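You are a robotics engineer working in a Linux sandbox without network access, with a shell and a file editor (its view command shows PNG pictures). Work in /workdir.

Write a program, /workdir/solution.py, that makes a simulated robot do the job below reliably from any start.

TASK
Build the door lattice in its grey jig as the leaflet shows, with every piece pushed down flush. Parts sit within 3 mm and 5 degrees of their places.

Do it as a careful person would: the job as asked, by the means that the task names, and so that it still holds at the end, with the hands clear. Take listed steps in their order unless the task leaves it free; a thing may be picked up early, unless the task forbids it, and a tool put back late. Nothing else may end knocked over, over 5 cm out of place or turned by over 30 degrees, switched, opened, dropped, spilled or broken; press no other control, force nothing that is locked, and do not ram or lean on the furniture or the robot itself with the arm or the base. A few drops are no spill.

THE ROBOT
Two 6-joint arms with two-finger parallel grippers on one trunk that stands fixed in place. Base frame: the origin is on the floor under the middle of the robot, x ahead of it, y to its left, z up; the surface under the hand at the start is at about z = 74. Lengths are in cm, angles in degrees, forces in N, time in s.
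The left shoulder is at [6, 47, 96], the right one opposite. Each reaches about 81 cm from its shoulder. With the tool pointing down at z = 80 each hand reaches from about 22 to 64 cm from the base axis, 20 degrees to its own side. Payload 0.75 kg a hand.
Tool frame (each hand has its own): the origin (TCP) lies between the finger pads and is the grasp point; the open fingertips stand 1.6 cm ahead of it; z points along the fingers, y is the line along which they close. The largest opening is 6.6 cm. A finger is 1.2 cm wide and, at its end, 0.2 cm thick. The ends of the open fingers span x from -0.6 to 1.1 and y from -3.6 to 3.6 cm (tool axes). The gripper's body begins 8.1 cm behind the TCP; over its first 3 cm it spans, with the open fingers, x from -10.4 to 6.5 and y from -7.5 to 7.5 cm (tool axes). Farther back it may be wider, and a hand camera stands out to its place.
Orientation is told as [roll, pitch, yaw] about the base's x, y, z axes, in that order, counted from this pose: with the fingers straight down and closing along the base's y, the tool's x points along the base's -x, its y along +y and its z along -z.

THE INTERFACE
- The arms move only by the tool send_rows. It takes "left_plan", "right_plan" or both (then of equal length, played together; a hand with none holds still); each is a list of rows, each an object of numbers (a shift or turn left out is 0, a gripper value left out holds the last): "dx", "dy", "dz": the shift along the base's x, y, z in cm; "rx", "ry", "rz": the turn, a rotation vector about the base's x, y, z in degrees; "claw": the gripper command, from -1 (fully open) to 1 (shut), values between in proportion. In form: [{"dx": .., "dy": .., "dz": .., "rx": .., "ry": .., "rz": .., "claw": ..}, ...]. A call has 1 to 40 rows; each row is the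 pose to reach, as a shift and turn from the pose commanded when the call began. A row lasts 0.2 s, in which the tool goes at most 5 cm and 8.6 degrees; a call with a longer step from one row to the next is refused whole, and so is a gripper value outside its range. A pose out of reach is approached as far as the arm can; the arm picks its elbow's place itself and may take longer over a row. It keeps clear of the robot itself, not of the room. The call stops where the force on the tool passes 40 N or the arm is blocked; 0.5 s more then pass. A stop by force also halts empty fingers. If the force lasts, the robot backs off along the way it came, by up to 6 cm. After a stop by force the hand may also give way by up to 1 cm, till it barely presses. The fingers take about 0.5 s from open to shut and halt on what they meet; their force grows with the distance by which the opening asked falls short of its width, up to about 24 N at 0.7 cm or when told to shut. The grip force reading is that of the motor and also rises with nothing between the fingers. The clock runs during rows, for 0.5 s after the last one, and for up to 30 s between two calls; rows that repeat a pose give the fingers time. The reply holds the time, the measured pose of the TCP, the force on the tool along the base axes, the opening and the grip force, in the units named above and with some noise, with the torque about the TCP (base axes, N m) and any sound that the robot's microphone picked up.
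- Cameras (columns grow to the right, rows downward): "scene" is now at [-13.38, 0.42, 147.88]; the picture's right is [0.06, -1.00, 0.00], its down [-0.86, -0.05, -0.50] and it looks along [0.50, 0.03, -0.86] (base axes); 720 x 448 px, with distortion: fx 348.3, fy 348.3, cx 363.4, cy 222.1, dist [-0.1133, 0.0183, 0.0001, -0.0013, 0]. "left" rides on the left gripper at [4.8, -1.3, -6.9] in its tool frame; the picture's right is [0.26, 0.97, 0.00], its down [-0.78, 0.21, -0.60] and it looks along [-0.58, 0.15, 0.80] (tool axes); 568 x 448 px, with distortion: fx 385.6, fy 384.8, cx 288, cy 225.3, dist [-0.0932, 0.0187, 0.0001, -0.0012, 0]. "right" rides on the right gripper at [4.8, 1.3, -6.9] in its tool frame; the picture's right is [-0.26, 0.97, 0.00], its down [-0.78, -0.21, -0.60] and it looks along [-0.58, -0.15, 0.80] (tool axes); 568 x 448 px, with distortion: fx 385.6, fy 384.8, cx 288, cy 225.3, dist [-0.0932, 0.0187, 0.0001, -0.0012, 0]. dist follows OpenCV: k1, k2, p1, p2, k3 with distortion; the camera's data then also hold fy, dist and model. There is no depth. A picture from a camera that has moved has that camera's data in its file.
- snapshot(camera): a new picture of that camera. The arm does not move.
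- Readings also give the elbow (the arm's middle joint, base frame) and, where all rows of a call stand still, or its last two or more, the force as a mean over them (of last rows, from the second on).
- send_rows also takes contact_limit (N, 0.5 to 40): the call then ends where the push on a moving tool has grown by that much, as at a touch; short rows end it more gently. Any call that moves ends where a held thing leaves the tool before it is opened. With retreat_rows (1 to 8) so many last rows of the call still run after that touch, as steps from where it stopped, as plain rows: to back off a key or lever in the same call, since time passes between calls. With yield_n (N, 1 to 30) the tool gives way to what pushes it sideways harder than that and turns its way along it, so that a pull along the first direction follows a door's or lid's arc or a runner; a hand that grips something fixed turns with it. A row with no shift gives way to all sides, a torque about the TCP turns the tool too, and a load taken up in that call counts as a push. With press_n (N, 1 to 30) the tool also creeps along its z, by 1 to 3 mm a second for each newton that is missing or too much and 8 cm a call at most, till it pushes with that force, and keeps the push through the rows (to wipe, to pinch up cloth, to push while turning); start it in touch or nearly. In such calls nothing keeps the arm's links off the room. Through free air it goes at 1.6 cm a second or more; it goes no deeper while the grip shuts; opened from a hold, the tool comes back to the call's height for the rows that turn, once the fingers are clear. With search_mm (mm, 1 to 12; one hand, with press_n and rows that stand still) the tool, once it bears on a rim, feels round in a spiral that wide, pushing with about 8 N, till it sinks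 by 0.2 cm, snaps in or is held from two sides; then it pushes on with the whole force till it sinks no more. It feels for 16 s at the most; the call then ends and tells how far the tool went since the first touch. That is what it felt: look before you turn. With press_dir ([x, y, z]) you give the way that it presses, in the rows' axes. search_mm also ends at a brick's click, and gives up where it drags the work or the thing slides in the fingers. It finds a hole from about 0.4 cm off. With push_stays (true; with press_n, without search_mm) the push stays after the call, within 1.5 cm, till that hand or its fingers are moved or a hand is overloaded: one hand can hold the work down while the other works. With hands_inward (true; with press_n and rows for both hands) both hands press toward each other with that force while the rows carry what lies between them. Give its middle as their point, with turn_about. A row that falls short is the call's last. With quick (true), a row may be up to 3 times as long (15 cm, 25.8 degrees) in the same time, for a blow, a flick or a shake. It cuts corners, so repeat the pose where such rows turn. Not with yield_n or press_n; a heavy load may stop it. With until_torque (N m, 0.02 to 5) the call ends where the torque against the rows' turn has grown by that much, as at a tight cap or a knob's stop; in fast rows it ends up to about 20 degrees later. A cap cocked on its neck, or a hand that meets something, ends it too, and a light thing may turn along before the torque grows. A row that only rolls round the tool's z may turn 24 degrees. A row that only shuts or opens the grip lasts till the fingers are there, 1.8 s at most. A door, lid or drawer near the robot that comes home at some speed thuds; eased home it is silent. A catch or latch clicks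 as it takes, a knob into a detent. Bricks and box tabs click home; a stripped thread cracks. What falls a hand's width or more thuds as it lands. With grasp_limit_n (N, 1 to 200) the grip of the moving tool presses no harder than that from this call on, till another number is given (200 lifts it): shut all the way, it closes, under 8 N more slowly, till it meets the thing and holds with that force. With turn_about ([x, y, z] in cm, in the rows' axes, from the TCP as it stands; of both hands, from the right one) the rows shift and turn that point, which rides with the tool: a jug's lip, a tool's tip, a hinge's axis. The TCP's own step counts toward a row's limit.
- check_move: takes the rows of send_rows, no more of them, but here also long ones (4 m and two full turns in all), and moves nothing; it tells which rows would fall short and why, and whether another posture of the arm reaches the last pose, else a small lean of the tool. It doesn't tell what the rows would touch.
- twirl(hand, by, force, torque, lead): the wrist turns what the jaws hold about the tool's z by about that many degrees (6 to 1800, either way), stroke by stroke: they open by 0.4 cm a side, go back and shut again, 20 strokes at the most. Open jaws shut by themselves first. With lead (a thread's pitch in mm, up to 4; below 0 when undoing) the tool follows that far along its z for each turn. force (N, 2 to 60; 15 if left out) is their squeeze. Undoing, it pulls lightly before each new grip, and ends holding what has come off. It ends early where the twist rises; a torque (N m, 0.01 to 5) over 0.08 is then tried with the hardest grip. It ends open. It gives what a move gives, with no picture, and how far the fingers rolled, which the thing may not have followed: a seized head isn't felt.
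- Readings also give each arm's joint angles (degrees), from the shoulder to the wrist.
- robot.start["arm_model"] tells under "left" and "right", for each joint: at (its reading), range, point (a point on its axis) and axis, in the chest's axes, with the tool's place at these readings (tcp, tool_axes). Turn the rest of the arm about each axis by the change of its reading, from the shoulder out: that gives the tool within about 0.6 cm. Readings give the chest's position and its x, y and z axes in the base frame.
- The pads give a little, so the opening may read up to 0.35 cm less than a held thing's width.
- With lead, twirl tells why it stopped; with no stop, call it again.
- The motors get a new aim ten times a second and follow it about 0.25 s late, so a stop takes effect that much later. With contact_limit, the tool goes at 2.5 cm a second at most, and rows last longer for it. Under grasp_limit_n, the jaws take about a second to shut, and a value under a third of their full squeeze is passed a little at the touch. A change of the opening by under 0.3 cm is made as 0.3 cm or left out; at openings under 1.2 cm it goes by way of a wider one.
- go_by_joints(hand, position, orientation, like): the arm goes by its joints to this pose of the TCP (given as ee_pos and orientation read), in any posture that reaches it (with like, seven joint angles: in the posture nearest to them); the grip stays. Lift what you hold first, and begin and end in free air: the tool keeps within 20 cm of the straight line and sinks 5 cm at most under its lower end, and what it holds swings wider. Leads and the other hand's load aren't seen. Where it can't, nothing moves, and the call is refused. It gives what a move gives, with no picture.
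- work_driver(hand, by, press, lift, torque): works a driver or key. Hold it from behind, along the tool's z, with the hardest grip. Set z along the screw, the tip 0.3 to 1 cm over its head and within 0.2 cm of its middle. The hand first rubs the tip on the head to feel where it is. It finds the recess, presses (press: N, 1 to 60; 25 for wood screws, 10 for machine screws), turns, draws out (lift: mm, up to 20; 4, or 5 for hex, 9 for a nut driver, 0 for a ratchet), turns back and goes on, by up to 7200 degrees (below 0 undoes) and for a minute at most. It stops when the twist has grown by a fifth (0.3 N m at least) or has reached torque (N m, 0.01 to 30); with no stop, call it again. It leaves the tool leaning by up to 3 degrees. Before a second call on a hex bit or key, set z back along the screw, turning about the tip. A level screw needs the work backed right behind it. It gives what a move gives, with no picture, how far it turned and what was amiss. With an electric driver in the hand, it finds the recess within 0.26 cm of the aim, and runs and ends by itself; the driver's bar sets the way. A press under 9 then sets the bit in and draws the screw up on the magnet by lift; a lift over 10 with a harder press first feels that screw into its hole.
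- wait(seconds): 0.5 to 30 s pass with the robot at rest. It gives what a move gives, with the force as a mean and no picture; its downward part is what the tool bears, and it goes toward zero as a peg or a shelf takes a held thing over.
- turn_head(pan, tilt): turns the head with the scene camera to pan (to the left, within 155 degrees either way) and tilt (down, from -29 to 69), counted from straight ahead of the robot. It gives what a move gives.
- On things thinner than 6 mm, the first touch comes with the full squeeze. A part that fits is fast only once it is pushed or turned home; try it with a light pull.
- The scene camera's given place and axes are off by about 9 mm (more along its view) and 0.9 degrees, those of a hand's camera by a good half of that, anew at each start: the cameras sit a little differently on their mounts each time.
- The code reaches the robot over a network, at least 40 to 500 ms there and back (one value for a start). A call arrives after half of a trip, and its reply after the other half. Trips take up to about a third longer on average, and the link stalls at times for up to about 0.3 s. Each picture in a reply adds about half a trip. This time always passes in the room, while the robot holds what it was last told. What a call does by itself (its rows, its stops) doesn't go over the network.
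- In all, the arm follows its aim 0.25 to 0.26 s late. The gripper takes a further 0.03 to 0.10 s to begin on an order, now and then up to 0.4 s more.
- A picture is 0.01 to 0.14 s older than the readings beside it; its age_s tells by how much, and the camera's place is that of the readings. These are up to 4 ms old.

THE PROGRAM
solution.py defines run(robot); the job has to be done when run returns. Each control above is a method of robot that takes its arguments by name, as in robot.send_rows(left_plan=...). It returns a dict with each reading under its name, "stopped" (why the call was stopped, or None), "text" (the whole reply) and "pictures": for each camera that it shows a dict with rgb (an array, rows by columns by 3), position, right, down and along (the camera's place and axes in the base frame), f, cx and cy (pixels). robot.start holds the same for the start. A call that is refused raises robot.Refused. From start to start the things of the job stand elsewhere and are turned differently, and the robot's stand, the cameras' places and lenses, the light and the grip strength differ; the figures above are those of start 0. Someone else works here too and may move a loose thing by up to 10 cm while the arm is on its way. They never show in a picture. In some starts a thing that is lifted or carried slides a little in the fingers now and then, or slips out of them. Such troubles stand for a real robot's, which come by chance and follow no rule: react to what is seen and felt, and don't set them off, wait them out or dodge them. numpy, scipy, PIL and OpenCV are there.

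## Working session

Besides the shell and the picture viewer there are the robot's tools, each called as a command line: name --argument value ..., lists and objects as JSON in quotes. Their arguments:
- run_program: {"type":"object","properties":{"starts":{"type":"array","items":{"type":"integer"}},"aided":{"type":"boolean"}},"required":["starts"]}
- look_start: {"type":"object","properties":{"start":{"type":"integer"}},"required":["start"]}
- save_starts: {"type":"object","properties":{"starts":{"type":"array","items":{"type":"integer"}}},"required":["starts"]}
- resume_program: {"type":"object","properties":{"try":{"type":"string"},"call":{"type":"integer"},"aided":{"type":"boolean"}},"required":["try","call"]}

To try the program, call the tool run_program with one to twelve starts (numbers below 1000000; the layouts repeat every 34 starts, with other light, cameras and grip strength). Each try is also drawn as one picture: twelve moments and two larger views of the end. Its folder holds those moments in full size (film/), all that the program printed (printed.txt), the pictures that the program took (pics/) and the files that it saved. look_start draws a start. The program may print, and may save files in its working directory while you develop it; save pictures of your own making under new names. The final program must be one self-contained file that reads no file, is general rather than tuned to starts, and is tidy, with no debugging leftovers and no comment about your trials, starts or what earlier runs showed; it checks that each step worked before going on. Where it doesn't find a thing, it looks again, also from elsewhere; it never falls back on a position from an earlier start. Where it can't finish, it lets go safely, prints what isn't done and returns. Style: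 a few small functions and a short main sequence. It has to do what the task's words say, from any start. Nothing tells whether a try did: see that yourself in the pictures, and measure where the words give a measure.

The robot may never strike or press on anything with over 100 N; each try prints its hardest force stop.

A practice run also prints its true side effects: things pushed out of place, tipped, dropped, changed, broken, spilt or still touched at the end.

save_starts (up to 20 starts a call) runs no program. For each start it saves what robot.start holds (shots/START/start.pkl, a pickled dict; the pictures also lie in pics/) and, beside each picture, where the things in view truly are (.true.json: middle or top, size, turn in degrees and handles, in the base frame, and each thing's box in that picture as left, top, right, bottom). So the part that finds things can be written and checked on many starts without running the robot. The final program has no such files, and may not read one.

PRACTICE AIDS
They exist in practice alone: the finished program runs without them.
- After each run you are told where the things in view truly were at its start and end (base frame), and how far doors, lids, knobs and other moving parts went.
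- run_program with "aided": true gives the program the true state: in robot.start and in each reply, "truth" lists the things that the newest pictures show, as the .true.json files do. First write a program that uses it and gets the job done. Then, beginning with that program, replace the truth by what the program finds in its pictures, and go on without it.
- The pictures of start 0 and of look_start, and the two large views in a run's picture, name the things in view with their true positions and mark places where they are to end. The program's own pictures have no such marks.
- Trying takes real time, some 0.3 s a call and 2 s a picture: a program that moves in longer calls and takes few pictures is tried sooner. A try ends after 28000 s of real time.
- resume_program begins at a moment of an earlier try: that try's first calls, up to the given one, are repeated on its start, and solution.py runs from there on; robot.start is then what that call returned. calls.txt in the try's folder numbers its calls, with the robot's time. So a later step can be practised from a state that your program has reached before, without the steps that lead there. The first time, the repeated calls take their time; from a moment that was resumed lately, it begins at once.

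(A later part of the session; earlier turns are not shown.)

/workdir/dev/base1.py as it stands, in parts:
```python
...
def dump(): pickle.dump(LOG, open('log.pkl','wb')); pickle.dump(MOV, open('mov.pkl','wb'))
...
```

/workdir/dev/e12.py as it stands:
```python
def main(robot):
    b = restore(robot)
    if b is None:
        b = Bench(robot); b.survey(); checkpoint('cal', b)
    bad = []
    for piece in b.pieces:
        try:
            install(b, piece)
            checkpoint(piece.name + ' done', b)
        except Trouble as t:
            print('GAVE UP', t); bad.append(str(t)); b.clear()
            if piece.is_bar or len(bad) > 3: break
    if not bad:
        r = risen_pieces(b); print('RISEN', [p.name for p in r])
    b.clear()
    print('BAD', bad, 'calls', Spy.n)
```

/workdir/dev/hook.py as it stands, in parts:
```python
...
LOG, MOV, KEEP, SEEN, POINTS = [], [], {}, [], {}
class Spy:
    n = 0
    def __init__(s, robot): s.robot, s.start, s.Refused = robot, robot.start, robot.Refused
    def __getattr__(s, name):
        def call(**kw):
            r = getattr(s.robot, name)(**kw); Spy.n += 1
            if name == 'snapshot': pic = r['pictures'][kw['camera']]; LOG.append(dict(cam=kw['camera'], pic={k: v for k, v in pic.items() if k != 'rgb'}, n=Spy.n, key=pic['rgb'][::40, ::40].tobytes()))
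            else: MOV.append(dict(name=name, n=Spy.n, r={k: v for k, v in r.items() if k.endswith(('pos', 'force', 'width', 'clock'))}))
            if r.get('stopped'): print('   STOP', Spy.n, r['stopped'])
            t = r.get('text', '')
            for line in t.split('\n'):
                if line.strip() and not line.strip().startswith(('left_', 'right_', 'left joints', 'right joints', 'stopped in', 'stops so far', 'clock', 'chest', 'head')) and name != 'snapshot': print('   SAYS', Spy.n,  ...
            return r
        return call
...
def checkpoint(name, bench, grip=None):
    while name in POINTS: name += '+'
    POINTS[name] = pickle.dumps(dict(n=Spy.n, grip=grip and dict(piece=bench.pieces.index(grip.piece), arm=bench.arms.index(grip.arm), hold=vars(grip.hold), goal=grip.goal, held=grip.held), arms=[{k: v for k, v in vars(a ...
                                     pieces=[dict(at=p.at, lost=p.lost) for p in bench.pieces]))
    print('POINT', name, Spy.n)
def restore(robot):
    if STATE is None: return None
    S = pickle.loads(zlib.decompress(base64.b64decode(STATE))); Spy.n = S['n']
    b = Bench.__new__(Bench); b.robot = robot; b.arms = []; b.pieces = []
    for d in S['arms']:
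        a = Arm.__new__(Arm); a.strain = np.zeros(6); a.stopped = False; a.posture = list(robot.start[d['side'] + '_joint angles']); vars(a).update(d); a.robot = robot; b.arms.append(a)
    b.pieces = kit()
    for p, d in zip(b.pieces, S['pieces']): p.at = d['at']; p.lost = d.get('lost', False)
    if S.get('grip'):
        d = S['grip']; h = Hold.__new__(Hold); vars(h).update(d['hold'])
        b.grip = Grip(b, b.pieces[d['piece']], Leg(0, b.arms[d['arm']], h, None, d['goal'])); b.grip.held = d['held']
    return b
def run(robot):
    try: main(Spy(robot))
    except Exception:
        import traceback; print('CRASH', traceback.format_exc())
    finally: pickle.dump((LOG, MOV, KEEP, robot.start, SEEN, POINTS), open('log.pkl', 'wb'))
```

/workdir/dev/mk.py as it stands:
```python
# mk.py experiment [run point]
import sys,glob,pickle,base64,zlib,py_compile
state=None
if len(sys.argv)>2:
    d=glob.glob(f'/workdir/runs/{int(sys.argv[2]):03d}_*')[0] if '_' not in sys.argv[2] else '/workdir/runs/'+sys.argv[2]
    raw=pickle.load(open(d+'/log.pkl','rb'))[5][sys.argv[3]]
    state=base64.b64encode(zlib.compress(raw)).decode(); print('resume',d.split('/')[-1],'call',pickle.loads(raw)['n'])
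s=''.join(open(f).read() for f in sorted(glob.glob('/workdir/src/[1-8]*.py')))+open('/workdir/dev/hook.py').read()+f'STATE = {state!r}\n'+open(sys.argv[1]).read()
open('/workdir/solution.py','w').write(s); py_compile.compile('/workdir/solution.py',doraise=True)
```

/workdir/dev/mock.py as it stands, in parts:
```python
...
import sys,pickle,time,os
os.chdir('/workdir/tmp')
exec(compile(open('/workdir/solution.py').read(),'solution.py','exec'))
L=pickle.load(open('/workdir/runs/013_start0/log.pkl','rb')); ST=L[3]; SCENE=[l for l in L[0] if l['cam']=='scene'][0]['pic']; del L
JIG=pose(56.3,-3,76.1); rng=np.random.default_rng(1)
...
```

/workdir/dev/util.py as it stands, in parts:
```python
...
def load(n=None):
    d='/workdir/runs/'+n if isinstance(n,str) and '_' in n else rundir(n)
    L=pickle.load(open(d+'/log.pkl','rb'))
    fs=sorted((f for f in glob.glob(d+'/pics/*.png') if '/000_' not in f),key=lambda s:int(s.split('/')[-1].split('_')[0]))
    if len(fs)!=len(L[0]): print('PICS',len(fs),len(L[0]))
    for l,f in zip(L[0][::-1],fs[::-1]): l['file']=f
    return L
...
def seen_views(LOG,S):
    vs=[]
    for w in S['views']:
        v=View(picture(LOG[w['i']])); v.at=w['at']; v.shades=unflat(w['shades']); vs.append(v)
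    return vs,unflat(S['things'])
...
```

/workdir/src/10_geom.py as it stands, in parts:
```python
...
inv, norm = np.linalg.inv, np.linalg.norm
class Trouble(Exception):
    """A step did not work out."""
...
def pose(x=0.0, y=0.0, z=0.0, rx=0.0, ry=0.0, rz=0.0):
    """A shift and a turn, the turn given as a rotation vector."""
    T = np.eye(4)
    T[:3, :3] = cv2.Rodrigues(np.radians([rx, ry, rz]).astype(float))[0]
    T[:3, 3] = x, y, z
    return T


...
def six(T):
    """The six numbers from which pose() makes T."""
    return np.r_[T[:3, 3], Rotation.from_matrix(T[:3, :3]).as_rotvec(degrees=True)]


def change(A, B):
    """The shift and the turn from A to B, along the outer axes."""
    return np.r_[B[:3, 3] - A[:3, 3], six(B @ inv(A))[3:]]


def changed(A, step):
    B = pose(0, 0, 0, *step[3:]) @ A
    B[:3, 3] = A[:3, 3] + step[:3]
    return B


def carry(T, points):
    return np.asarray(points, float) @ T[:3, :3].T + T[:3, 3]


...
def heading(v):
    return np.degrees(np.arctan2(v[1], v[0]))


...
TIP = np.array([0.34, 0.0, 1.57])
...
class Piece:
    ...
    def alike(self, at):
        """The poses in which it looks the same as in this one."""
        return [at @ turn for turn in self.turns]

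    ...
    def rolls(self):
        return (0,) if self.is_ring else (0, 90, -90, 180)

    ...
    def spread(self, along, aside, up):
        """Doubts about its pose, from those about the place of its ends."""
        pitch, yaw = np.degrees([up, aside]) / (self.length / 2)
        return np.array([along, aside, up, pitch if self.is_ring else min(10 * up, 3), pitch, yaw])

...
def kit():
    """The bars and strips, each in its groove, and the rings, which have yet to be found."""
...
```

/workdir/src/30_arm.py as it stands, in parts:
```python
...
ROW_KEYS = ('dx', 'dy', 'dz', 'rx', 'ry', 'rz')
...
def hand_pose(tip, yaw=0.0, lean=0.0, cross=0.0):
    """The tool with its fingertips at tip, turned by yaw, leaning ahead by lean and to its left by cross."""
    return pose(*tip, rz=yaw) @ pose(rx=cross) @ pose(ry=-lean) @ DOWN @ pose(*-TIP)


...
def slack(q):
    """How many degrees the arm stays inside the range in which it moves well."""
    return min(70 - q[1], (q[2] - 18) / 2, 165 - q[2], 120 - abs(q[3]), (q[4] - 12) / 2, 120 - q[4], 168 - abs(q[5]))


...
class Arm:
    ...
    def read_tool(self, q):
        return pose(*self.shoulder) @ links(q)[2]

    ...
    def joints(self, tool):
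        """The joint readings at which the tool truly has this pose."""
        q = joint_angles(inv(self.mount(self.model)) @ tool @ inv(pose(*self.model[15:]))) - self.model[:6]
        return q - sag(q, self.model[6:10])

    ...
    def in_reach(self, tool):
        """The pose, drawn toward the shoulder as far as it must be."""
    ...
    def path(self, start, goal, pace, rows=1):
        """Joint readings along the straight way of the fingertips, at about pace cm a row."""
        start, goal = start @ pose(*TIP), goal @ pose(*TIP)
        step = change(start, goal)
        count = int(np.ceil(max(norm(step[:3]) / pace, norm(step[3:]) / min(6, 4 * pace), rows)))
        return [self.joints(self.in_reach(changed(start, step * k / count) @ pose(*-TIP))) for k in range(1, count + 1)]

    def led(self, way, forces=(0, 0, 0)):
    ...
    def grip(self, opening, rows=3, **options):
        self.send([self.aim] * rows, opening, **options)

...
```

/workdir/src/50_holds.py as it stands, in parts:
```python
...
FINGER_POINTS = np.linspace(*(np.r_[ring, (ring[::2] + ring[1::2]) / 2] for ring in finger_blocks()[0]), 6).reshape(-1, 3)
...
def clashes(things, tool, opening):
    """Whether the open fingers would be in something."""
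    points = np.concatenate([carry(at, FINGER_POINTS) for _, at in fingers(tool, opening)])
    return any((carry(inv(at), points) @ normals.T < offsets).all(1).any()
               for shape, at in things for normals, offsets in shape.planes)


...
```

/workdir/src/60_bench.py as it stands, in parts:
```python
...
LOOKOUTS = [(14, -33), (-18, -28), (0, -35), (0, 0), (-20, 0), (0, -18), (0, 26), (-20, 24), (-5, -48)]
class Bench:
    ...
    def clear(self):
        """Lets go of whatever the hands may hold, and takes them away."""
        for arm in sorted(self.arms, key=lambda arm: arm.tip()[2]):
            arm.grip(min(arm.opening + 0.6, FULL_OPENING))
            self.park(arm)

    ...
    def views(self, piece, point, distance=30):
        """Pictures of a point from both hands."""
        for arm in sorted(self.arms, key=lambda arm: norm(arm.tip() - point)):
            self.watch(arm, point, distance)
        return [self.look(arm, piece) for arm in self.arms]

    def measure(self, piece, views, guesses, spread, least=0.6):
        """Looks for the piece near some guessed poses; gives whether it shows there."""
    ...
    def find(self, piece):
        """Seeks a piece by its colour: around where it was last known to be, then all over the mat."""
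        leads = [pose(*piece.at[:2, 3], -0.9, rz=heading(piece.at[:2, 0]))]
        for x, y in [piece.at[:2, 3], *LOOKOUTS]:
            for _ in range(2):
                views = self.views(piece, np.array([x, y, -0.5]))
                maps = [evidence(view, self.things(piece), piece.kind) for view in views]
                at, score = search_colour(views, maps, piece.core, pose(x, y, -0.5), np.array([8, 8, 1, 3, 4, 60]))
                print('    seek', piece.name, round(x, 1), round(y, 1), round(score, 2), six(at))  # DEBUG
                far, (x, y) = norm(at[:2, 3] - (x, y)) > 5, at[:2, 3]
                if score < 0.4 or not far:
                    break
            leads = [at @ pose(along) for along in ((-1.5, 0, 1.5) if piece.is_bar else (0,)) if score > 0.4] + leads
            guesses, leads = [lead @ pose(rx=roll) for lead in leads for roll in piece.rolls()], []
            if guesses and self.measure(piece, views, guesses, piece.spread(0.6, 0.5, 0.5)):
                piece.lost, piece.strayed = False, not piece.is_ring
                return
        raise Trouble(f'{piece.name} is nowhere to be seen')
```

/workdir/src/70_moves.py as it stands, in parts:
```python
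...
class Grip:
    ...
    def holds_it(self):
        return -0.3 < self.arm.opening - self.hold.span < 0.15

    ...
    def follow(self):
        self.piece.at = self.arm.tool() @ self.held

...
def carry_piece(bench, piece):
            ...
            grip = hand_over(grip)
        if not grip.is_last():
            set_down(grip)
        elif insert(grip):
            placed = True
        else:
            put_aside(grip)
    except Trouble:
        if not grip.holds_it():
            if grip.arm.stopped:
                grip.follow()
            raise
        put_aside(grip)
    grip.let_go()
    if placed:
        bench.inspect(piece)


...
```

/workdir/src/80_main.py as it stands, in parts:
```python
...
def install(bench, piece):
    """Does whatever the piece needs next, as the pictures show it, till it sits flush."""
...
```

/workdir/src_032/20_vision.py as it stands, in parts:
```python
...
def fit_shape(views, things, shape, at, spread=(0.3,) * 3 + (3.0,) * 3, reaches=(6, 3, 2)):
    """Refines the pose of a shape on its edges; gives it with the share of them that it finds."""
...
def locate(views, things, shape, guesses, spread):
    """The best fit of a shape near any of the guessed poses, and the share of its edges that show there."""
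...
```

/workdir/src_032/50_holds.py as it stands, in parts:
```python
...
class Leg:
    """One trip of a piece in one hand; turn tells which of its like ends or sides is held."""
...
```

```bash
cd /workdir; python3 - <<'EOF'
def sub(f,a,b):
    s=open(f).read(); assert a in s,(f,a); open(f,'w').write(s.replace(a,b,1))
sub('src/70_moves.py',"""        if not grip.holds_it():
            if grip.arm.stopped:
                grip.follow()
            raise
""","""        grip.follow()
        if not grip.holds_it():
            raise
""")
sub('dev/hook.py',"class Spy:","""say, DBG = print, []
def print(*a): DBG.append(' '.join(map(str, a)))
class Spy:""")
sub('dev/hook.py',"import traceback; print('CRASH', traceback.format_exc())","import traceback; print('CRASH', traceback.format_exc()); say(DBG[-1][-900:])")
sub('dev/hook.py',"    finally: pickle.dump(","    finally: open('dbg.txt', 'w').write('\\n'.join(DBG)); pickle.dump(")
sub('dev/hook.py',"Leg(0, b.arms[d['arm']], h, None, d['goal'])","Leg(0, b.arms[d['arm']], h, np.eye(4), d['goal'])")
sub('dev/e12.py',"    print('BAD', bad, 'calls', Spy.n)","    say('BAD', bad, 'calls', Spy.n, 'legs', [len(p.tried) for p in b.pieces], 'stops', sum('STOP' in l or 'SAYS' in l for l in DBG))")
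sub('dev/mock.py',"os.chdir('/workdir/tmp')","os.chdir('/workdir/tmp'); QUIET=('      ','    look')")
sub('dev/mock.py',"L=pickle.load(","def print(*a):\n    s=' '.join(map(str,a))\n    if not s.startswith(QUIET): say(s[:170])\nL=pickle.load(")
EOF
cat > dev/e13.py <<'EOF'
def probe(robot, b):
    arm = b.arms[1]
    for yaw, lean, y in ((0, 0, -4), (0, 20, -4), (0, 30, -4), (0, 44, -4), (90, 30, -4), (-90, 30, -4), (0, 30, -25), (0, -20, -25), (170, 0, -25)):
        out = []
        for x in (-34, -31, -28, -25, -22):
            tool = hand_pose((x, y, -1.5), yaw, lean)
            q = arm.joints(tool)
            r = robot.robot.check_move(right_plan=[dict(zip(ROW_KEYS, change(arm.read_tool(arm.aim), arm.read_tool(q)).tolist()))])
            t = r['text'] if isinstance(r, dict) else r
            print('PROBE', yaw, lean, y, x, round(slack(q)), t.replace('\n', ' | ')[:400])
            out.append('B' if 'body' in t else 's' if 'short' in t else '.')
        say('probe', yaw, lean, y, out)
def main(robot):
    b = restore(robot)
    for piece in b.pieces[4:6]:
        install(b, piece)
        checkpoint(piece.name + ' done', b)
    b.clear()
    probe(robot, b)
    say('calls', Spy.n, 'legs', [len(p.tried) for p in b.pieces])
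EOF
python3 dev/mk.py dev/e12.py; timeout 550 python3 dev/mock.py "{'skip':11,1:(-20,-5,30,90),5:(-18,-15,100,180)}" 2>&1 | tail -70
```

```text
POINT bar 1 done 2
POINT bar 2 done 2
POINT bar 3 done 2
POINT bar 4 done 2
POINT bar 5 done 2
POINT bar 6 done 2
POINT bar 7 done 2
POINT bar 8 done 2
POINT strip 1 done 2
POINT strip 2 done 2
POINT strip 3 done 2
strip 4 right (0, 1.0, 0.0, 180, 0) [-6.6 -6.6 -0.1] 1.0
    measure strip 4 1.0 [ 0.   -0.   -0.   -0.01 -0.01 -0.04] [ -7.7  -28.39  -1.    -0.01  -0.01  -0.04]
MOCK (-20, -5, 30, 90) strip 4
   STOP 11 left the tool
strip 4: the right arm was stopped
    seek strip 4 -7.7 -28.4 0.24 [-23.69 -30.62  -0.52  -0.13   0.08 -59.24]
    measure strip 4 0.7 [ 0.9   0.36 -0.82 87.94  1.59 -3.13] [ -8.63 -28.75  -1.72  -2.2  123.01 127.45]
strip 4 right (-90, -1.4, 0.0, 180, 0) [-19.   0.   3.] 31.3
    measure strip 4 0.39 [-0.05  0.26  0.01  0.01 -0.01 -0.16] [ -8.6  -28.75  -1.46  -2.35 122.94 127.35]
    seek strip 4 -8.6 -28.7 0.24 [-24.99 -29.38  -0.52  -0.01   0.02 -50.93]
    measure strip 4 0.45 [  0.01  -0.03  -0.81 -89.99  -0.05   2.06] [  -8.64  -28.71   -1.71    1.11  126.49 -126.51]
    seek strip 4 14 -33 0.25 [ 17.61 -33.07  -0.41   0.03   0.19   0.08]
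    seek strip 4 -18 -28 0.24 [-33.99 -28.41  -0.48  -0.05  -0.03  19.19]
    seek strip 4 0 -35 0.24 [ 15.3  -34.19  -0.02   0.09   0.52 -34.37]
    seek strip 4 0 0 0.54 [-19.17  -5.68  -2.5   -4.86  -8.2   48.52]
    seek strip 4 -19.2 -5.7 0.97 [-19.93  -4.81  -1.7   -0.19   2.46  28.49]
    measure strip 4 0.95 [-0.14 -0.14 -0.16 89.52 -0.7   2.99] [-20.    -5.    -1.86  87.73  23.51  23.44]
strip 4 right (-90, 1.4, 0.0, 0, 0) [-19.   0.   3.] 32.2
    measure strip 4 0.99 [-0.    0.   -0.    0.01  0.04  0.07] [-20.    -5.    -1.85  87.76  23.49  23.53]
POINT strip 4 held 72
Traceback (most recent call last):
  File "/workdir/dev/mock.py", line 96, in <module>
    build(b); b.clear()
    ~~~~~^^^
  File "solution.py", line 1453, in build
  File "solution.py", line 1435, in install
  File "solution.py", line 1318, in carry_piece
  File "solution.py", line 1291, in hand_over
  File "solution.py", line 1124, in bring
  File "solution.py", line 728, in move
  File "solution.py", line 662, in send
  File "solution.py", line 1470, in call
  File "/workdir/dev/mock.py", line 59, in send_rows
    assert norm(d[:3])<=5 and norm(d[3:])<=8.6,d
           ^^^^^^^^^^^^^^^^^^^^^^^^^^^^^^^^^^^
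AssertionError: [  -0.01    0.06   -0.01   31.23  112.97 -130.35]
```

```bash
cd /workdir; python3 - <<'EOF'
def sub(f,a,b):
    s=open(f).read(); assert a in s,(f,a); open(f,'w').write(s.replace(a,b,1))
sub('src/30_arm.py','''        """Joint readings along the straight way of the fingertips, at about pace cm a row."""
        start, goal = start @ pose(*TIP), goal @ pose(*TIP)
        step = change(start, goal)
        count = int(np.ceil(max(norm(step[:3]) / pace, norm(step[3:]) / min(6, 4 * pace), rows)))
        return [self.joints(self.in_reach(changed(start, step * k / count) @ pose(*-TIP))) for k in range(1, count + 1)]
''','''        """Joint readings along the straight way of the fingertips, at about pace cm a row; the wrist rolls the way it can."""
        first, last = self.joints(start)[5], self.joints(goal)[5]
        start, goal = start @ pose(*TIP, rz=-first), goal @ pose(*TIP, rz=-last)
        step = change(start, goal)
        turn = norm(step[3:] + (last - first) * start[:3, 2])
        count = int(np.ceil(max(norm(step[:3]) / pace, turn / min(6, 4 * pace), rows)))
        return [self.joints(self.in_reach(changed(start, step * k) @ pose(rz=first + (last - first) * k) @ pose(*-TIP)))
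                for k in np.arange(1, count + 1) / count]
''')
sub('src/50_holds.py',"carry(at, FINGER_POINTS) for","carry(at, FINGER_POINTS - (0, 0, 0.15)) for")
sub('src/60_bench.py','''        leads = [pose(*piece.at[:2, 3], -0.9, rz=heading(piece.at[:2, 0]))]
        for x, y in [piece.at[:2, 3], *LOOKOUTS]:
''','''        below, spread = pose(*piece.at[:2, 3], -0.9, rz=heading(piece.at[:2, 0])), piece.spread(0.6, 0.5, 0.5)
        piece.lost = not self.measure(piece, self.views(piece, below[:3, 3]), [below], spread, 0.8)
        for x, y in [below[:2, 3], *LOOKOUTS] if piece.lost else ():
''')
sub('src/60_bench.py','''            leads = [at @ pose(along) for along in ((-1.5, 0, 1.5) if piece.is_bar else (0,)) if score > 0.4] + leads
            guesses, leads = [lead @ pose(rx=roll) for lead in leads for roll in piece.rolls()], []
            if guesses and self.measure(piece, views, guesses, piece.spread(0.6, 0.5, 0.5)):
                piece.lost, piece.strayed = False, not piece.is_ring
                return
        raise Trouble(f'{piece.name} is nowhere to be seen')''','''            guesses = [at @ pose(along, rx=roll) for roll in piece.rolls() for along in ((-1.5, 0, 1.5) if piece.is_bar else (0,))]
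            if score > 0.4 and self.measure(piece, views, guesses, spread):
                piece.lost = False
                break
        if piece.lost:
            raise Trouble(f'{piece.name} is nowhere to be seen')
        piece.strayed = not piece.is_ring''')
EOF
python3 dev/mk.py dev/e12.py; timeout 570 python3 dev/mock.py "{'skip':11,1:(-20,-5,30,90),5:(-18,-15,100,180)}" 2>&1 | tail -n +12 | grep -v seek | head -70
```

```text
strip 4 right (0, 1.0, 0.0, 180, 0) [-6.6 -6.6 -0.1] 1.0
    measure strip 4 1.0 [ 0.   -0.    0.    0.01  0.02 -0.03] [ -7.7  -28.39  -1.     0.01   0.02  -0.03]
MOCK (-20, -5, 30, 90) strip 4
   STOP 11 left the tool
strip 4: the right arm was stopped
    measure strip 4 0.1 [ 0.44  0.79 -1.29  1.29  0.72  0.4 ] [  -8.18  -29.19   -2.19    1.13   -2.01 -179.61]
    measure strip 4 0.95 [-0.17 -0.1  -0.17 88.79 -1.69  3.29] [-20.    -5.    -1.85  87.63  23.5   23.49]
strip 4 right (-90, 1.4, 0.0, 0, 0) [-19.   0.   3.] 2.2
    measure strip 4 1.0 [ 0.    0.   -0.    0.03  0.01  0.04] [-20.    -5.    -1.85  87.67  23.49  23.52]
POINT strip 4 held 66
    sight strip 4 1.0 [-0.   -0.01  0.01 -0.    0.02  0.  ] [-19.01   0.01   3.    -0.    68.89 166.28]
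strip 4 left (0, 2.7, 0.0, 0, 0) [-20.    0.   -1.3] 6.3
CLOSE 8.5 72
CLOSE 7.5 72
CLOSE 6.8 72
CLOSE 6.5 72
CLOSE 5.3 72
CLOSE 5.3 73
CLOSE 5.2 73
CLOSE 5.2 73
CLOSE 5.1 73
CLOSE 5.1 73
CLOSE 5.1 73
CLOSE 5.0 74
CLOSE 4.9 74
CLOSE 4.9 74
CLOSE 4.9 74
CLOSE 4.8 74
CLOSE 4.8 74
CLOSE 4.8 74
CLOSE 4.8 75
CLOSE 4.8 76
CLOSE 4.8 76
CLOSE 4.8 77
CLOSE 4.9 77
CLOSE 5.0 77
CLOSE 5.1 77
CLOSE 5.2 77
CLOSE 5.4 77
CLOSE 5.6 77
CLOSE 6.3 78
CLOSE 7.4 78
CLOSE 7.9 78
CLOSE 8.6 78
    sight strip 4 1.0 [-0.    0.01 -0.01  0.04 -0.18 -0.03] [-19.99   0.02   3.     0.04  -0.23  45.02]
strip 4 right (0, 1.4, 0.0, 180, 0) [-6.6 -6.6 -0.1] 1.0
    measure strip 4 1.0 [ 0.   -0.01  0.    0.01  0.01 -0.01] [-19.99  -0.    -1.3    0.01   0.01  44.99]
POINT strip 4 held+ 99
    sight strip 4 1.0 [ 0.01  0.   -0.01  0.   -0.06  0.01] [  -6.61   -6.6     3.01    0.07    0.03 -135.01]
    sight strip 4 1.0 [-0.    0.    0.01  0.    0.08  0.02] [  -6.6    -6.6     0.94   -0.09   -0.04 -135.02]
    measure strip 4 1.0 [-0.    0.    1.1   0.18  0.09  0.04] [  -6.6    -6.6     1.      0.19   -0.17 -134.96]
   push strip 4 right [-0.8  0.   0.8] [0. 0. 0.] 24
    measure strip 4 1.0 [-0.01 -0.   -0.   -0.11  0.02  0.03] [  -6.6    -6.59   -0.1    -0.03    0.15 -134.97]
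POINT strip 4 done 132
strip 5 right (0, 0.0, 0.0, 0, 10) [-20.    0.   -1.3] 8.1
    measure strip 5 1.0 [-0.    0.    0.    0.01 -0.02  0.01] [  4.3  -17.6   -1.     0.01  -0.02   0.01]
MOCK (-18, -15, 100, 180) strip 5
   STOP 142 left the tool
strip 5: the right arm was stopped
    measure strip 5 0.02 [-0.49  0.13 -0.27  1.3   1.5   1.82] [  3.8  -17.49  -1.17   1.3    1.5    1.84]
    measure strip 5 1.0 [   0.26   -0.18   -0.1  -178.03    3.18   -5.91] [ -18.    -15.     -1.3  -137.87  115.59    0.06]
strip 5 right (180, 1.4, 0.0, 0, 0) [-19.   0.   3.] 2.0
    measure strip 5 1.0 [ 0.01 -0.    0.   -0.    0.01 -0.02] [ -18.    -15.     -1.3  -137.9   115.58    0.05]
POINT strip 5 held 185
    sight strip 5 1.0 [ 0.01  0.01 -0.    0.01 -0.18  0.03] [ -19.01    0.      3.   -135.02    0.13   -0.2 ]
strip 5 left (90, -2.7, 0.0, 0, 0) [-20.     0.    -1.85] 1.9
CLOSE 8.8 191
CLOSE 7.4 191
CLOSE 6.0 191
CLOSE 4.8 191
```

```bash
cd /workdir; python3 dev/mk.py dev/e13.py 032_start0 'bar 4 done'; for s in 1 7; do grep "POINT bar 4 done" runs/032_start$s/printed.txt; done
```

```text
resume 032_start0 call 300
POINT bar 4 done 283
POINT bar 4 done 245
```

resume_program --try "032_start0" --call 300

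```text
start 0: the program ran to its end; ended at 2426 s after 805 calls; force stops 0; side effects: none; picture: runs/033_start0/film.png
truly, at the start (base frame, cm): 
truly, at the end (base frame, cm): 
CRASH Traceback (most recent call last):
  File "solution.py", line 1507, in run
    try: main(Spy(robot))
         ~~~~^^^^^^^^^^^^
  File "solution.py", line 1527, in main
    install(b, piece)
    ~~~~~~~^^^^^^^^^^
  File "solution.py", line 1445, in install
    raise Trouble(f'{piece.name} does not go in')
<run_path>.Trouble: bar 5 does not go in
```

```bash
cd /workdir; grep -v "look\|#\|settle" runs/033_start0/dbg.txt | sed -n '19,90p' | cut -c1-130
```

```text
      go up=0.9 aside=[ 0.    0.4  -0.4   0.35 -0.35  0.  ] swing=[0.  0.  0.  0.2 0.2 0. ] -> [ 0.01 -0.07  0.9  -0.22 -0.17 -0.1
    measure bar 5 0.93 [   0.07    0.04    1.23    0.44   -1.89 -179.92] [   0.07   10.24    1.13    0.44   -1.89 -179.92]
   push bar 5 left [0.  0.  0.8] [ -5.24 -19.54 -29.69] 24
      press 2 [0.12 0.01 1.27]
      press 9 [ 0.08 -0.16  1.12]
      press 16 [0.06 0.15 0.94]
      press 24 [0.07 0.1  0.7 ]
      press 24 [0.03 0.01 0.59]
    measure bar 5 0.95 [ 0.    0.01  0.58 -3.15 -2.89 -0.2 ] [ 0.   10.21  0.48 -3.15 -2.89 -0.2 ]
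bar 5 left (0, 0, 0, 0, 20) [ 0.   10.21  0.48] 2.0
      gripped 1.12 [ 0.01  0.04  0.1   0.17  0.23 -0.16]
      go left=[ 6 -6  0] down=5 -> [-0.02  0.05  0.01 -0.39  0.08  0.28] 0.01
      go left=[ 9 -9  0] down=5 -> [ 0.03 -0.06 -0.02 -0.07  0.1  -0.19] -0.02
      go left=[ 12 -12   0] down=5 -> [-0.06 -0.03  0.03 -0.22 -0.11  0.04] 0.02
      go up=0.02 ahead=0 left=0 down=0 -> [-0.06 -0.02  0.06 -0.05  0.09  0.01] 0.05
   push bar 5 left [10.2  0.   0.8] [-11.51 -42.97 -28.5 ] 24
      press 2 [ 0.   -0.04  1.16]
      press 9 [-0.02 -0.04  1.15]
      press 16 [-0.03 -0.01  0.79]
      press 24 [0.02 0.   0.72]
      press 24 [0.21 0.65 0.02]
    measure bar 5 0.89 [ 0.01 -0.01  0.84  0.29  1.58 -0.02] [ 0.01 10.19  0.74  0.29  1.58 -0.02]
bar 5 left (0, 1.5, 0.0, 180, 20) [ 0.01 10.19  0.74] 2.3
      gripped 1.12 [-0.39 -0.05 -0.28  0.31 -0.43 -0.33]
      go left=[ 6 -6  0] down=5 -> [ 0.04 -0.06 -0.03  0.25 -0.11  0.07] -0.02
      go left=[ 9 -9  0] down=5 -> [ 0.02  0.01 -0.13 -0.41  0.2  -0.09] -0.14
      go left=[ 12 -12   0] down=5 -> [ 0.08 -0.02 -0.02 -0.13 -0.1  -0.3 ] -0.02
      go up=-0.02 ahead=0 left=0 down=0 -> [ 0.05 -0.03 -0.1  -0.03 -0.1  -0.33] -0.1
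   push bar 5 left [-10.2   0.    0.8] [0. 0. 0.] 27
      press 2 [-0.19  0.2   0.73]
      press 9 [-0.25  0.18  0.11]
      press 16 [-0.2   0.13  0.07]
    measure bar 5 0.96 [-0.03  0.03  0.6   1.29 -2.7   0.  ] [-0.03 10.23  0.5   1.29 -2.7   0.  ]
bar 5 left (0, 5.2, 0.0, 180, 10) [-0.03 10.23  0.5 ] 2.3
      gripped 1.12 [-0.04  0.    0.08  0.14 -0.01 -0.21]
      go left=[ 6 -6  0] down=5 -> [ 0.05 -0.04  0.01  0.28 -0.12  0.23] 0.02
      go left=[ 9 -9  0] down=5 -> [ 0.01  0.12  0.02 -0.43  0.22 -0.52] -0.0
      go left=[ 12 -12   0] down=5 -> [ 0.05 -0.    0.04  0.1   0.19  0.08] 0.02
      go up=0.02 ahead=0 left=0 down=0 -> [ 0.04  0.01  0.01  0.1  -0.01  0.07] 0.01
   push bar 5 left [10.2  0.   0.8] [-11.51 -42.97 -28.5 ] 24
      press 2 [-0.01 -0.02  0.86]
      press 9 [-0.12  0.1   0.25]
      press 16 [0.12 0.06 0.18]
      press 24 [0.06 0.01 0.17]
      press 24 [0.07 0.01 0.15]
    measure bar 5 0.91 [-0.01  0.03  0.74  1.64 -0.03 -0.07] [-0.01 10.23  0.64  1.64 -0.03 -0.07]
bar 5 left (0, 6.7, 0.0, 180, 10) [-0.01 10.23  0.64] 2.5
      gripped 1.12 [-0.07  0.01  0.01 -0.01  0.05 -0.08]
      go left=[ 6 -6  0] down=5 -> [ 0.07  0.02 -0.26 -0.01  0.   -0.06] -0.26
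      go up=-0.26 ahead=0 left=0 down=0 -> [-0.03  0.08 -0.26  0.19  0.2  -0.09] -0.28
   push bar 5 left [0.  0.  0.8] [ -5.24 -19.54 -29.69] 27
      press 2 [-0.02  0.06  0.63]
      press 9 [0.02 0.02 0.61]
      press 16 [0.03 0.02 0.59]
      press 27 [ 0.05 -0.02  0.56]
      press 27 [ 0.05 -0.01  0.54]
    measure bar 5 0.96 [-0.01  0.02  0.55  1.11 -2.54  0.07] [-0.01 10.22  0.45  1.11 -2.54  0.07]
bar 5 left (0, 0, 0, 180, 25) [-0.01 10.22  0.45] 2.4
      gripped 1.12 [ 0.47  0.09  0.36 -0.47  0.74 -0.05]
      go left=[ 6 -6  0] down=5 -> [ 0.08  0.03 -0.01 -0.23  0.    0.06] -0.02
      go left=[ 9 -9  0] down=5 -> [ 0.11  0.02  0.    0.06  0.02 -0.36] -0.0
      go left=[ 12 -12   0] down=5 -> [ 0.03  0.03 -0.03 -0.06 -0.01  0.17] -0.04
      go up=-0.04 ahead=0 left=0 down=0 -> [ 0.03  0.02 -0.02  0.12 -0.01  0.09] -0.02
   push bar 5 left [10.2  0.   0.8] [-11.51 -42.97 -28.5 ] 24
      press 2 [-0.04 -0.06  0.78]
      press 9 [-0.15  0.1   0.23]
      press 16 [0.18 0.07 0.19]
      press 24 [0.06 0.17 0.13]
      press 24 [0.03 0.21 0.15]
    measure bar 5 0.96 [-0.04  0.02  0.56  0.76 -2.29  0.04] [-0.04 10.22  0.46  0.76 -2.29  0.04]
bar 5 left (0, 0, 0, 0, 25) [-0.04 10.22  0.46] 2.4
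      gripped 1.12 [ 0.12  0.02  0.13 -0.13  0.28  0.14]
```

```bash
cd /workdir; cat dev/z2.py; ls shots 2>/dev/null | head -3; python3 -c "
import json,glob
f=sorted(glob.glob('shots/*/pics/*scene.true.json')+glob.glob('shots/*/*scene.true.json'))[0]; d=json.load(open(f)); print(f); print(json.dumps(d)[:900])"; grep -n -B1 "measure bar 5\|#" runs/033_start0/dbg.txt | grep "#" | head -12
```

```text
# z2.py half scale cols run:k:view:x,y,z ... : zoomed crops
exec(open('/workdir/dev/util.py').read())
exec("def crop"+open('/workdir/dev/zoom.py').read().split("def crop")[1].split("ims=[]")[0])
ims=[];C={}
for a in sys.argv[4:]:
    run,k,i,P=a.split(':')
    if run not in C: C[run]=load(run)
    LOG,SEEN=C[run][0],C[run][4]
    vs,th=seen_views(LOG,SEEN[int(k)]); ims.append(crop(vs[int(i)],np.array(eval(P),float),int(sys.argv[1]),int(sys.argv[2]),text=a))
mont(ims,int(sys.argv[3]),'/workdir/tmp/s.png')
0
1
10
4:      # 0 call 304
11:      # 1 call 316
30:      # 2 call 340
41:      # 3 call 355
60:      # 4 call 381
79:      # 5 call 407
98:      # 6 call 433
115:      # 7 call 457
135:      # 8 call 484
157:      # 9 call 513
175:      # 10 call 538
179:      # 11 call 542Traceback (most recent call last):
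  File "<string>", line 3, in <module>
    f=sorted(glob.glob('shots/*/pics/*scene.true.json')+glob.glob('shots/*/*scene.true.json'))[0]; d=json.load(open(f)); print(f); print(json.dumps(d)[:900])
      ~~~~~~~~~~~~~~~~~~~~~~~~~~~~~~~~~~~~~~~~~~~~~~~~~~~~~~~~~~~~~~~~~~~~~~~~~~~~~~~~~~~~~~~~^^^
IndexError: list index out of range
```

```bash
cd /workdir; python3 dev/z2.py 40 6 3 033_start0:6:0:3.3,10.2,0.8 033_start0:6:1:3.3,10.2,0.8 033_start0:1:1:3.3,10.2,0.6 033_start0:6:0:-3.3,10.2,0.8 033_start0:6:0:10.2,10.2,0.8 033_start0:6:0:-10.2,10.2,0.8; find shots/0 | head; f=$(find shots/0 start0 -name "*.true.json" | head -1); python3 -c "
import json,sys
d=json.load(open('$f')); print(json.dumps(d)[:700])"
```

```text
PICS 82 81
shots/0
shots/0/start.pkl
shots/0/pics
shots/0/pics/000_scene.png
shots/0/pics/000_left.json
shots/0/pics/000_left.png
shots/0/pics/000_scene.json
shots/0/pics/000_right.png
shots/0/pics/000_right.jsonTraceback (most recent call last):
  File "<string>", line 3, in <module>
    d=json.load(open('')); print(json.dumps(d)[:700])
                ~~~~^^^^
FileNotFoundError: [Errno 2] No such file or directory: ''
```

View /workdir/tmp/s.png

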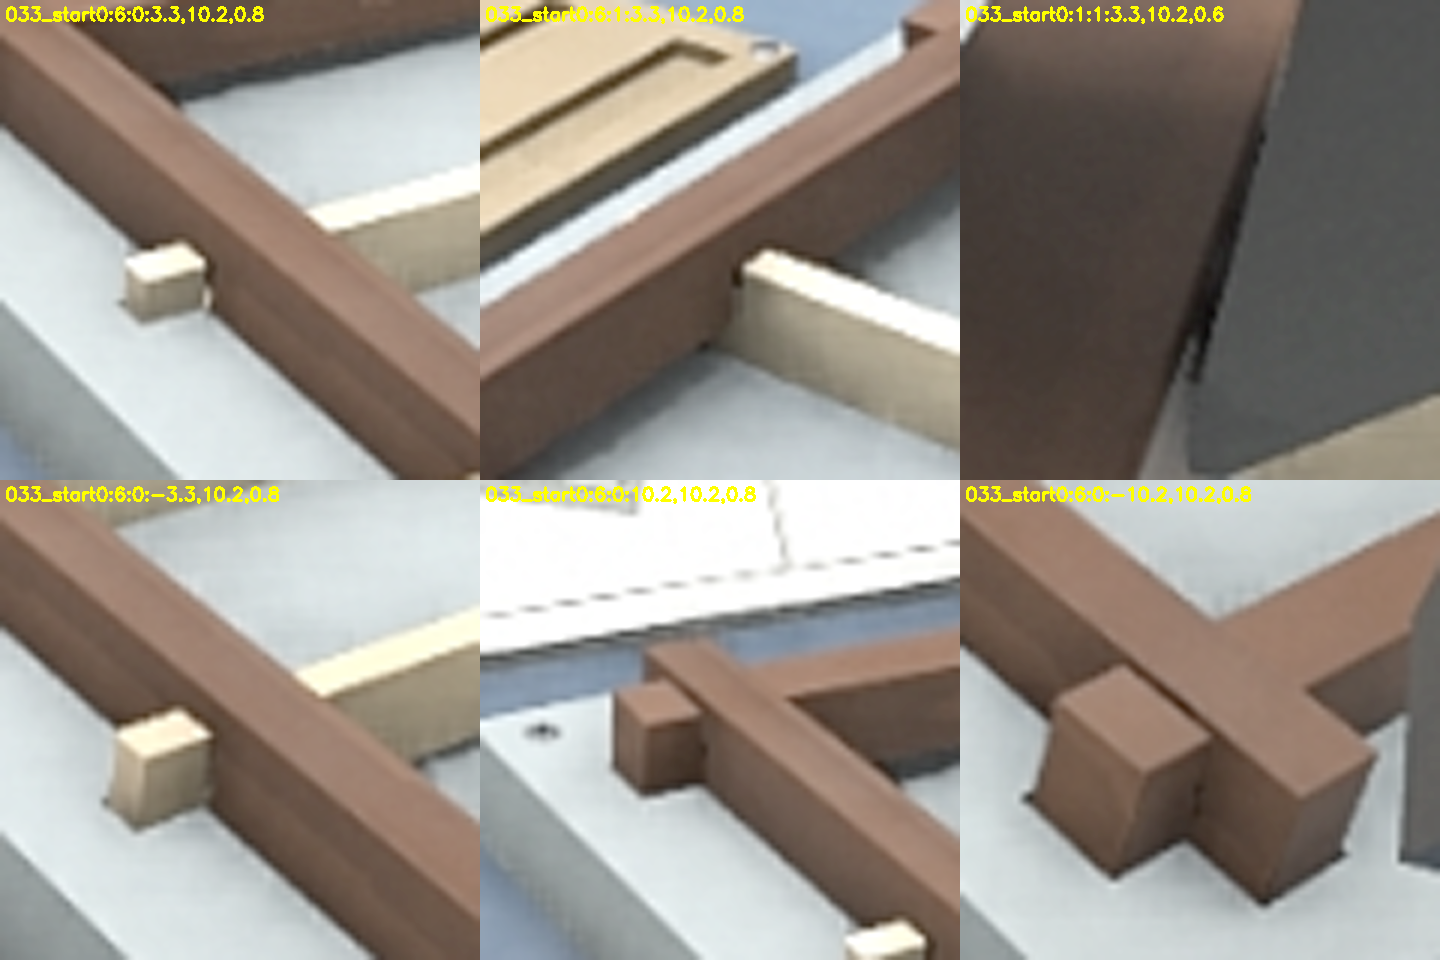

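```bash
cd /workdir; cat > dev/k1.py <<'EOF'
# k1.py run k... : offsets of lower bars against bar 5 at the crossings
exec(open('/workdir/dev/util.py').read())
L=load(sys.argv[1]); LOG,SEEN=L[0],L[4]
for k in map(int,sys.argv[2:]):
    vs,th=seen_views(LOG,SEEN[k]); P=kit(); th=list(th)
    for rnd in range(2):
        out=[]
        for i in range(4):
            rest=th[:3+i]+th[4+i:]; at=th[3+i][1]
            if rnd==0: at,sh=locate(vs,rest,P[i].shape,[at,at@pose(z=.3)@pose(ry=1.5),at@pose(z=.3)@pose(ry=-1.5)],P[i].spread(.1,.05,.3))
            else: at,sh=fit_shape(vs,rest,P[i].shape,at,(.5,.5,.5,9,3,3),(2,2))
            th[3+i]=(P[i].shape,at); out.append((at,sh))
        at5,sh=fit_shape(vs,th[:-1],P[4].shape,th[-1][1],(.5,.5,.5,9,3,3),(2,2)); th[-1]=(P[4].shape,at5)
    print(k,SEEN[k]['name'],'bar5',six(inv(P[4].place)@max(P[4].alike(at5),key=lambda a:a[0,0])),round(sh,2))
    for i,(at,sh) in enumerate(out):
        at=max(P[i].alike(at),key=lambda a:a[1,0]); a5=max(P[4].alike(at5),key=lambda a:a[0,0])
        lap=carry(at,(10.2,0,0.4)); rel=carry(inv(a5),lap)-(P[i].place[0,3],0,0)
        print('    ',i+1,round(sh,2),'lap',lap-(P[i].place[0,3],10.2,.3),'roll',round(np.degrees(at[0,2]),1),'rel',rel)
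EOF
python3 dev/k1.py 033_start0 2 3 4 6 8
```

```text
PICS 82 81
2 bar 5 bar5 [ 0.07  0.05  1.23 -0.97 -0.28  0.06] 0.91
     1 0.96 lap [-0.    0.03 -0.01] roll 0.3 rel [-0.08 -0.01 -0.88]
     2 0.98 lap [-0.01 -0.06 -0.01] roll -1.8 rel [-0.09 -0.1  -0.86]
     3 0.99 lap [ 0.04  0.02 -0.04] roll 1.4 rel [-0.04 -0.   -0.85]
     4 0.94 lap [ 0.01  0.04 -0.04] roll 3.0 rel [-0.06  0.02 -0.81]
3 bar 5 bar5 [ 0.01  0.    0.58 -3.7  -2.89 -0.22] 0.93
     1 0.97 lap [-0.02 -0.06 -0.01] roll 0.2 rel [-0.04  0.01 -0.7 ]
     2 1.0 lap [ 0.01 -0.05 -0.03] roll -1.1 rel [-0.01 -0.02 -0.38]
     3 1.0 lap [ 0.04  0.03 -0.04] roll 1.6 rel [ 0.03  0.03 -0.06]
     4 0.98 lap [ 0.    0.03 -0.04] roll 3.3 rel [-0.   -0.01  0.29]
4 bar 5 bar5 [ 0.01 -0.01  0.84  0.3   1.58 -0.03] 0.9
     1 0.74 lap [-0.45 -0.01  0.4 ] roll 10.0 rel [-0.46  0.01  0.23]
     2 1.0 lap [ 0.01 -0.02 -0.01] roll -2.6 rel [ 0.02 -0.01 -0.36]
     3 0.84 lap [-0.08 -0.01  0.48] roll 9.1 rel [-0.09 -0.   -0.06]
     4 0.93 lap [ 0.02 -0.02  1.  ] roll 7.0 rel [ 0.   -0.02  0.27]
6 bar 5 bar5 [-0.01  0.03  0.74  1.27 -0.04 -0.07] 0.91
     1 0.82 lap [-0.13 -0.03  0.15] roll 24.7 rel [-0.12 -0.05 -0.19]
     2 0.98 lap [ 0.03  0.01 -0.02] roll -4.3 rel [ 0.04 -0.02 -0.36]
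     3 0.96 lap [-0.11  0.01  0.32] roll 4.9 rel [-0.1  -0.02 -0.01]
     4 0.97 lap [-0.04  0.04  0.65] roll 4.7 rel [-0.03  0.01  0.32]
8 bar 5 bar5 [-0.04  0.02  0.56  0.79 -2.3   0.04] 0.96
     1 0.82 lap [-0.05  0.01  0.23] roll 5.2 rel [-0.02 -0.02 -0.33]
     2 1.0 lap [-0.    0.   -0.02] roll -2.5 rel [ 0.02 -0.02 -0.3 ]
     3 0.91 lap [ 0.04 -0.02 -0.06] roll 4.8 rel [ 0.08 -0.05 -0.08]
     4 0.98 lap [-0.07  0.01  0.06] roll 2.1 rel [-0.02 -0.01  0.32]
```

```bash
cd /workdir; for s in 0 1 7 3 4; do echo start $s; awk '/POINT bar 4 done/{f=1} /POINT bar 5 done/{f=0} f' runs/032_start$s/printed.txt | grep -A1 "measure bar 5\|push bar" | grep -v "settle\|^--" | awk '/push/{p=$5 $6 $7} /measure/{m=$0; sub(/.*\] \[/,"[",m)} /#/{print "  ",$2,p,m; p=""}' | head -9; done
```

```text
start 0
   25  [-0.45 31.59 -1.06  0.86 -0.13  0.02]
   26  [ -0.3   10.14   3.13  -0.39  -2.98 179.83]
   27  [ 0.07 10.27  1.16 -1.65 -0.12 -0.15]
   28 [0.0.0.8] [ 0.04 10.23  0.65 -2.4  -0.18 -0.09]
   29 [10.20.0.8] [ 0.05 10.19  0.84 -0.14  3.3  -0.08]
   30 [-10.20.0.8] [ 0.04 10.2   0.67  0.36 -0.9  -0.02]
   31 [10.20.0.8] [ 0.01 10.24  0.74  1.7   1.58 -0.09]
   32 [-10.20.0.8] [ 0.05 10.19  0.66  1.36 -0.47 -0.04]
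   33 [10.20.0.8] [ 0.01 10.22  0.69  1.68  0.69 -0.03]
start 1
   18  [-0.46 31.59 -1.06  0.67 -0.02  0.01]
   19  [ -0.24  10.03   3.1    0.3   -1.77 179.78]
   20  [ 0.03 10.37  1.1  -1.14  0.54 -0.95]
   21  [ 0.03 10.38  1.09 -0.11  0.65 -1.03]
   22  [  0.04  10.25   3.03   0.53  -0.65 179.98]
   23  [ 0.04 10.39  1.07  0.26  0.48 -0.87]
   24  [ 0.04 10.38  1.06  1.21  0.62 -1.02]
   25  [  -0.06   10.29    3.04   -0.37    1.57 -179.98]
   26  [ 0.04 10.36  1.07  0.18  0.54 -0.85]
start 7
   19  [-0.45 31.59 -1.06  0.76 -0.11  0.06]
   20  [-0.35 10.14  3.09  2.3   0.55  0.07]
   21  [-0.04 10.25  0.68 -1.84  0.12 -0.18]
   22 [0.0.0.8] [-0.06 10.21  0.65  2.34  0.02 -0.12]
   23 [-10.20.0.8] [-0.06 10.25  0.85  2.34 -3.58  0.13]
   24 [10.20.0.8] [-0.03 10.21  0.65  1.76  0.8  -0.01]
   25 [-10.20.0.8] [-0.07 10.19  0.61  1.41  0.35 -0.13]
   26 [-10.20.0.8] [-0.   10.18  0.64  0.43 -0.22 -0.15]
   27 [10.20.0.8] [-0.14 10.2   0.66  1.84  0.51  0.12]
start 3
   22  [-0.45 31.58 -1.06  0.86 -0.1   0.02]
   23  [ -0.12  10.15   2.85   0.99  -3.53 179.83]
   24  [-0.07 10.35  0.87 -0.36 -0.18 -0.02]
   25 [0.0.0.8] [-0.03 10.22  0.67  4.61 -0.12  0.04]
   26 [10.20.0.8] [ 0.05 10.2   0.3   0.93  1.85  0.13]
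   27 [-10.20.0.8] [ 0.02 10.18  0.45  1.61 -0.83 -0.17]
   28 [10.20.0.8] [-0.03 10.18  0.42  2.27  0.48 -0.06]
   29 [-10.20.0.8] [-0.06 10.18  0.39  2.45 -0.06 -0.03]
   30  [ 0.05 10.15  0.35  3.37 -0.09 -0.03]
start 4
   23  [-0.46 31.58 -1.05  0.83 -0.12  0.03]
   24  [  0.01  10.01   2.83   0.96  -0.72 179.96]
   25  [ 0.06 10.25  1.14 -0.05  0.32 -0.29]
   26 [0.0.0.8] [ 0.01 10.23  0.74  1.6   1.13 -0.26]
   27 [-10.20.0.8] [-0.02 10.19  0.65  2.57 -2.36 -0.03]
   28 [10.20.0.8] [ 0.12 10.22  0.94  2.09  4.82 -0.17]
   29 [-10.20.0.8] [ 0.03 10.16  0.58  2.81 -1.22 -0.02]
   30 [10.20.0.8] [ 0.07 10.19  0.81  2.68  2.92  0.05]
   31 [-10.20.0.8] [ 0.   10.17  0.6   3.14 -1.49  0.01]
```

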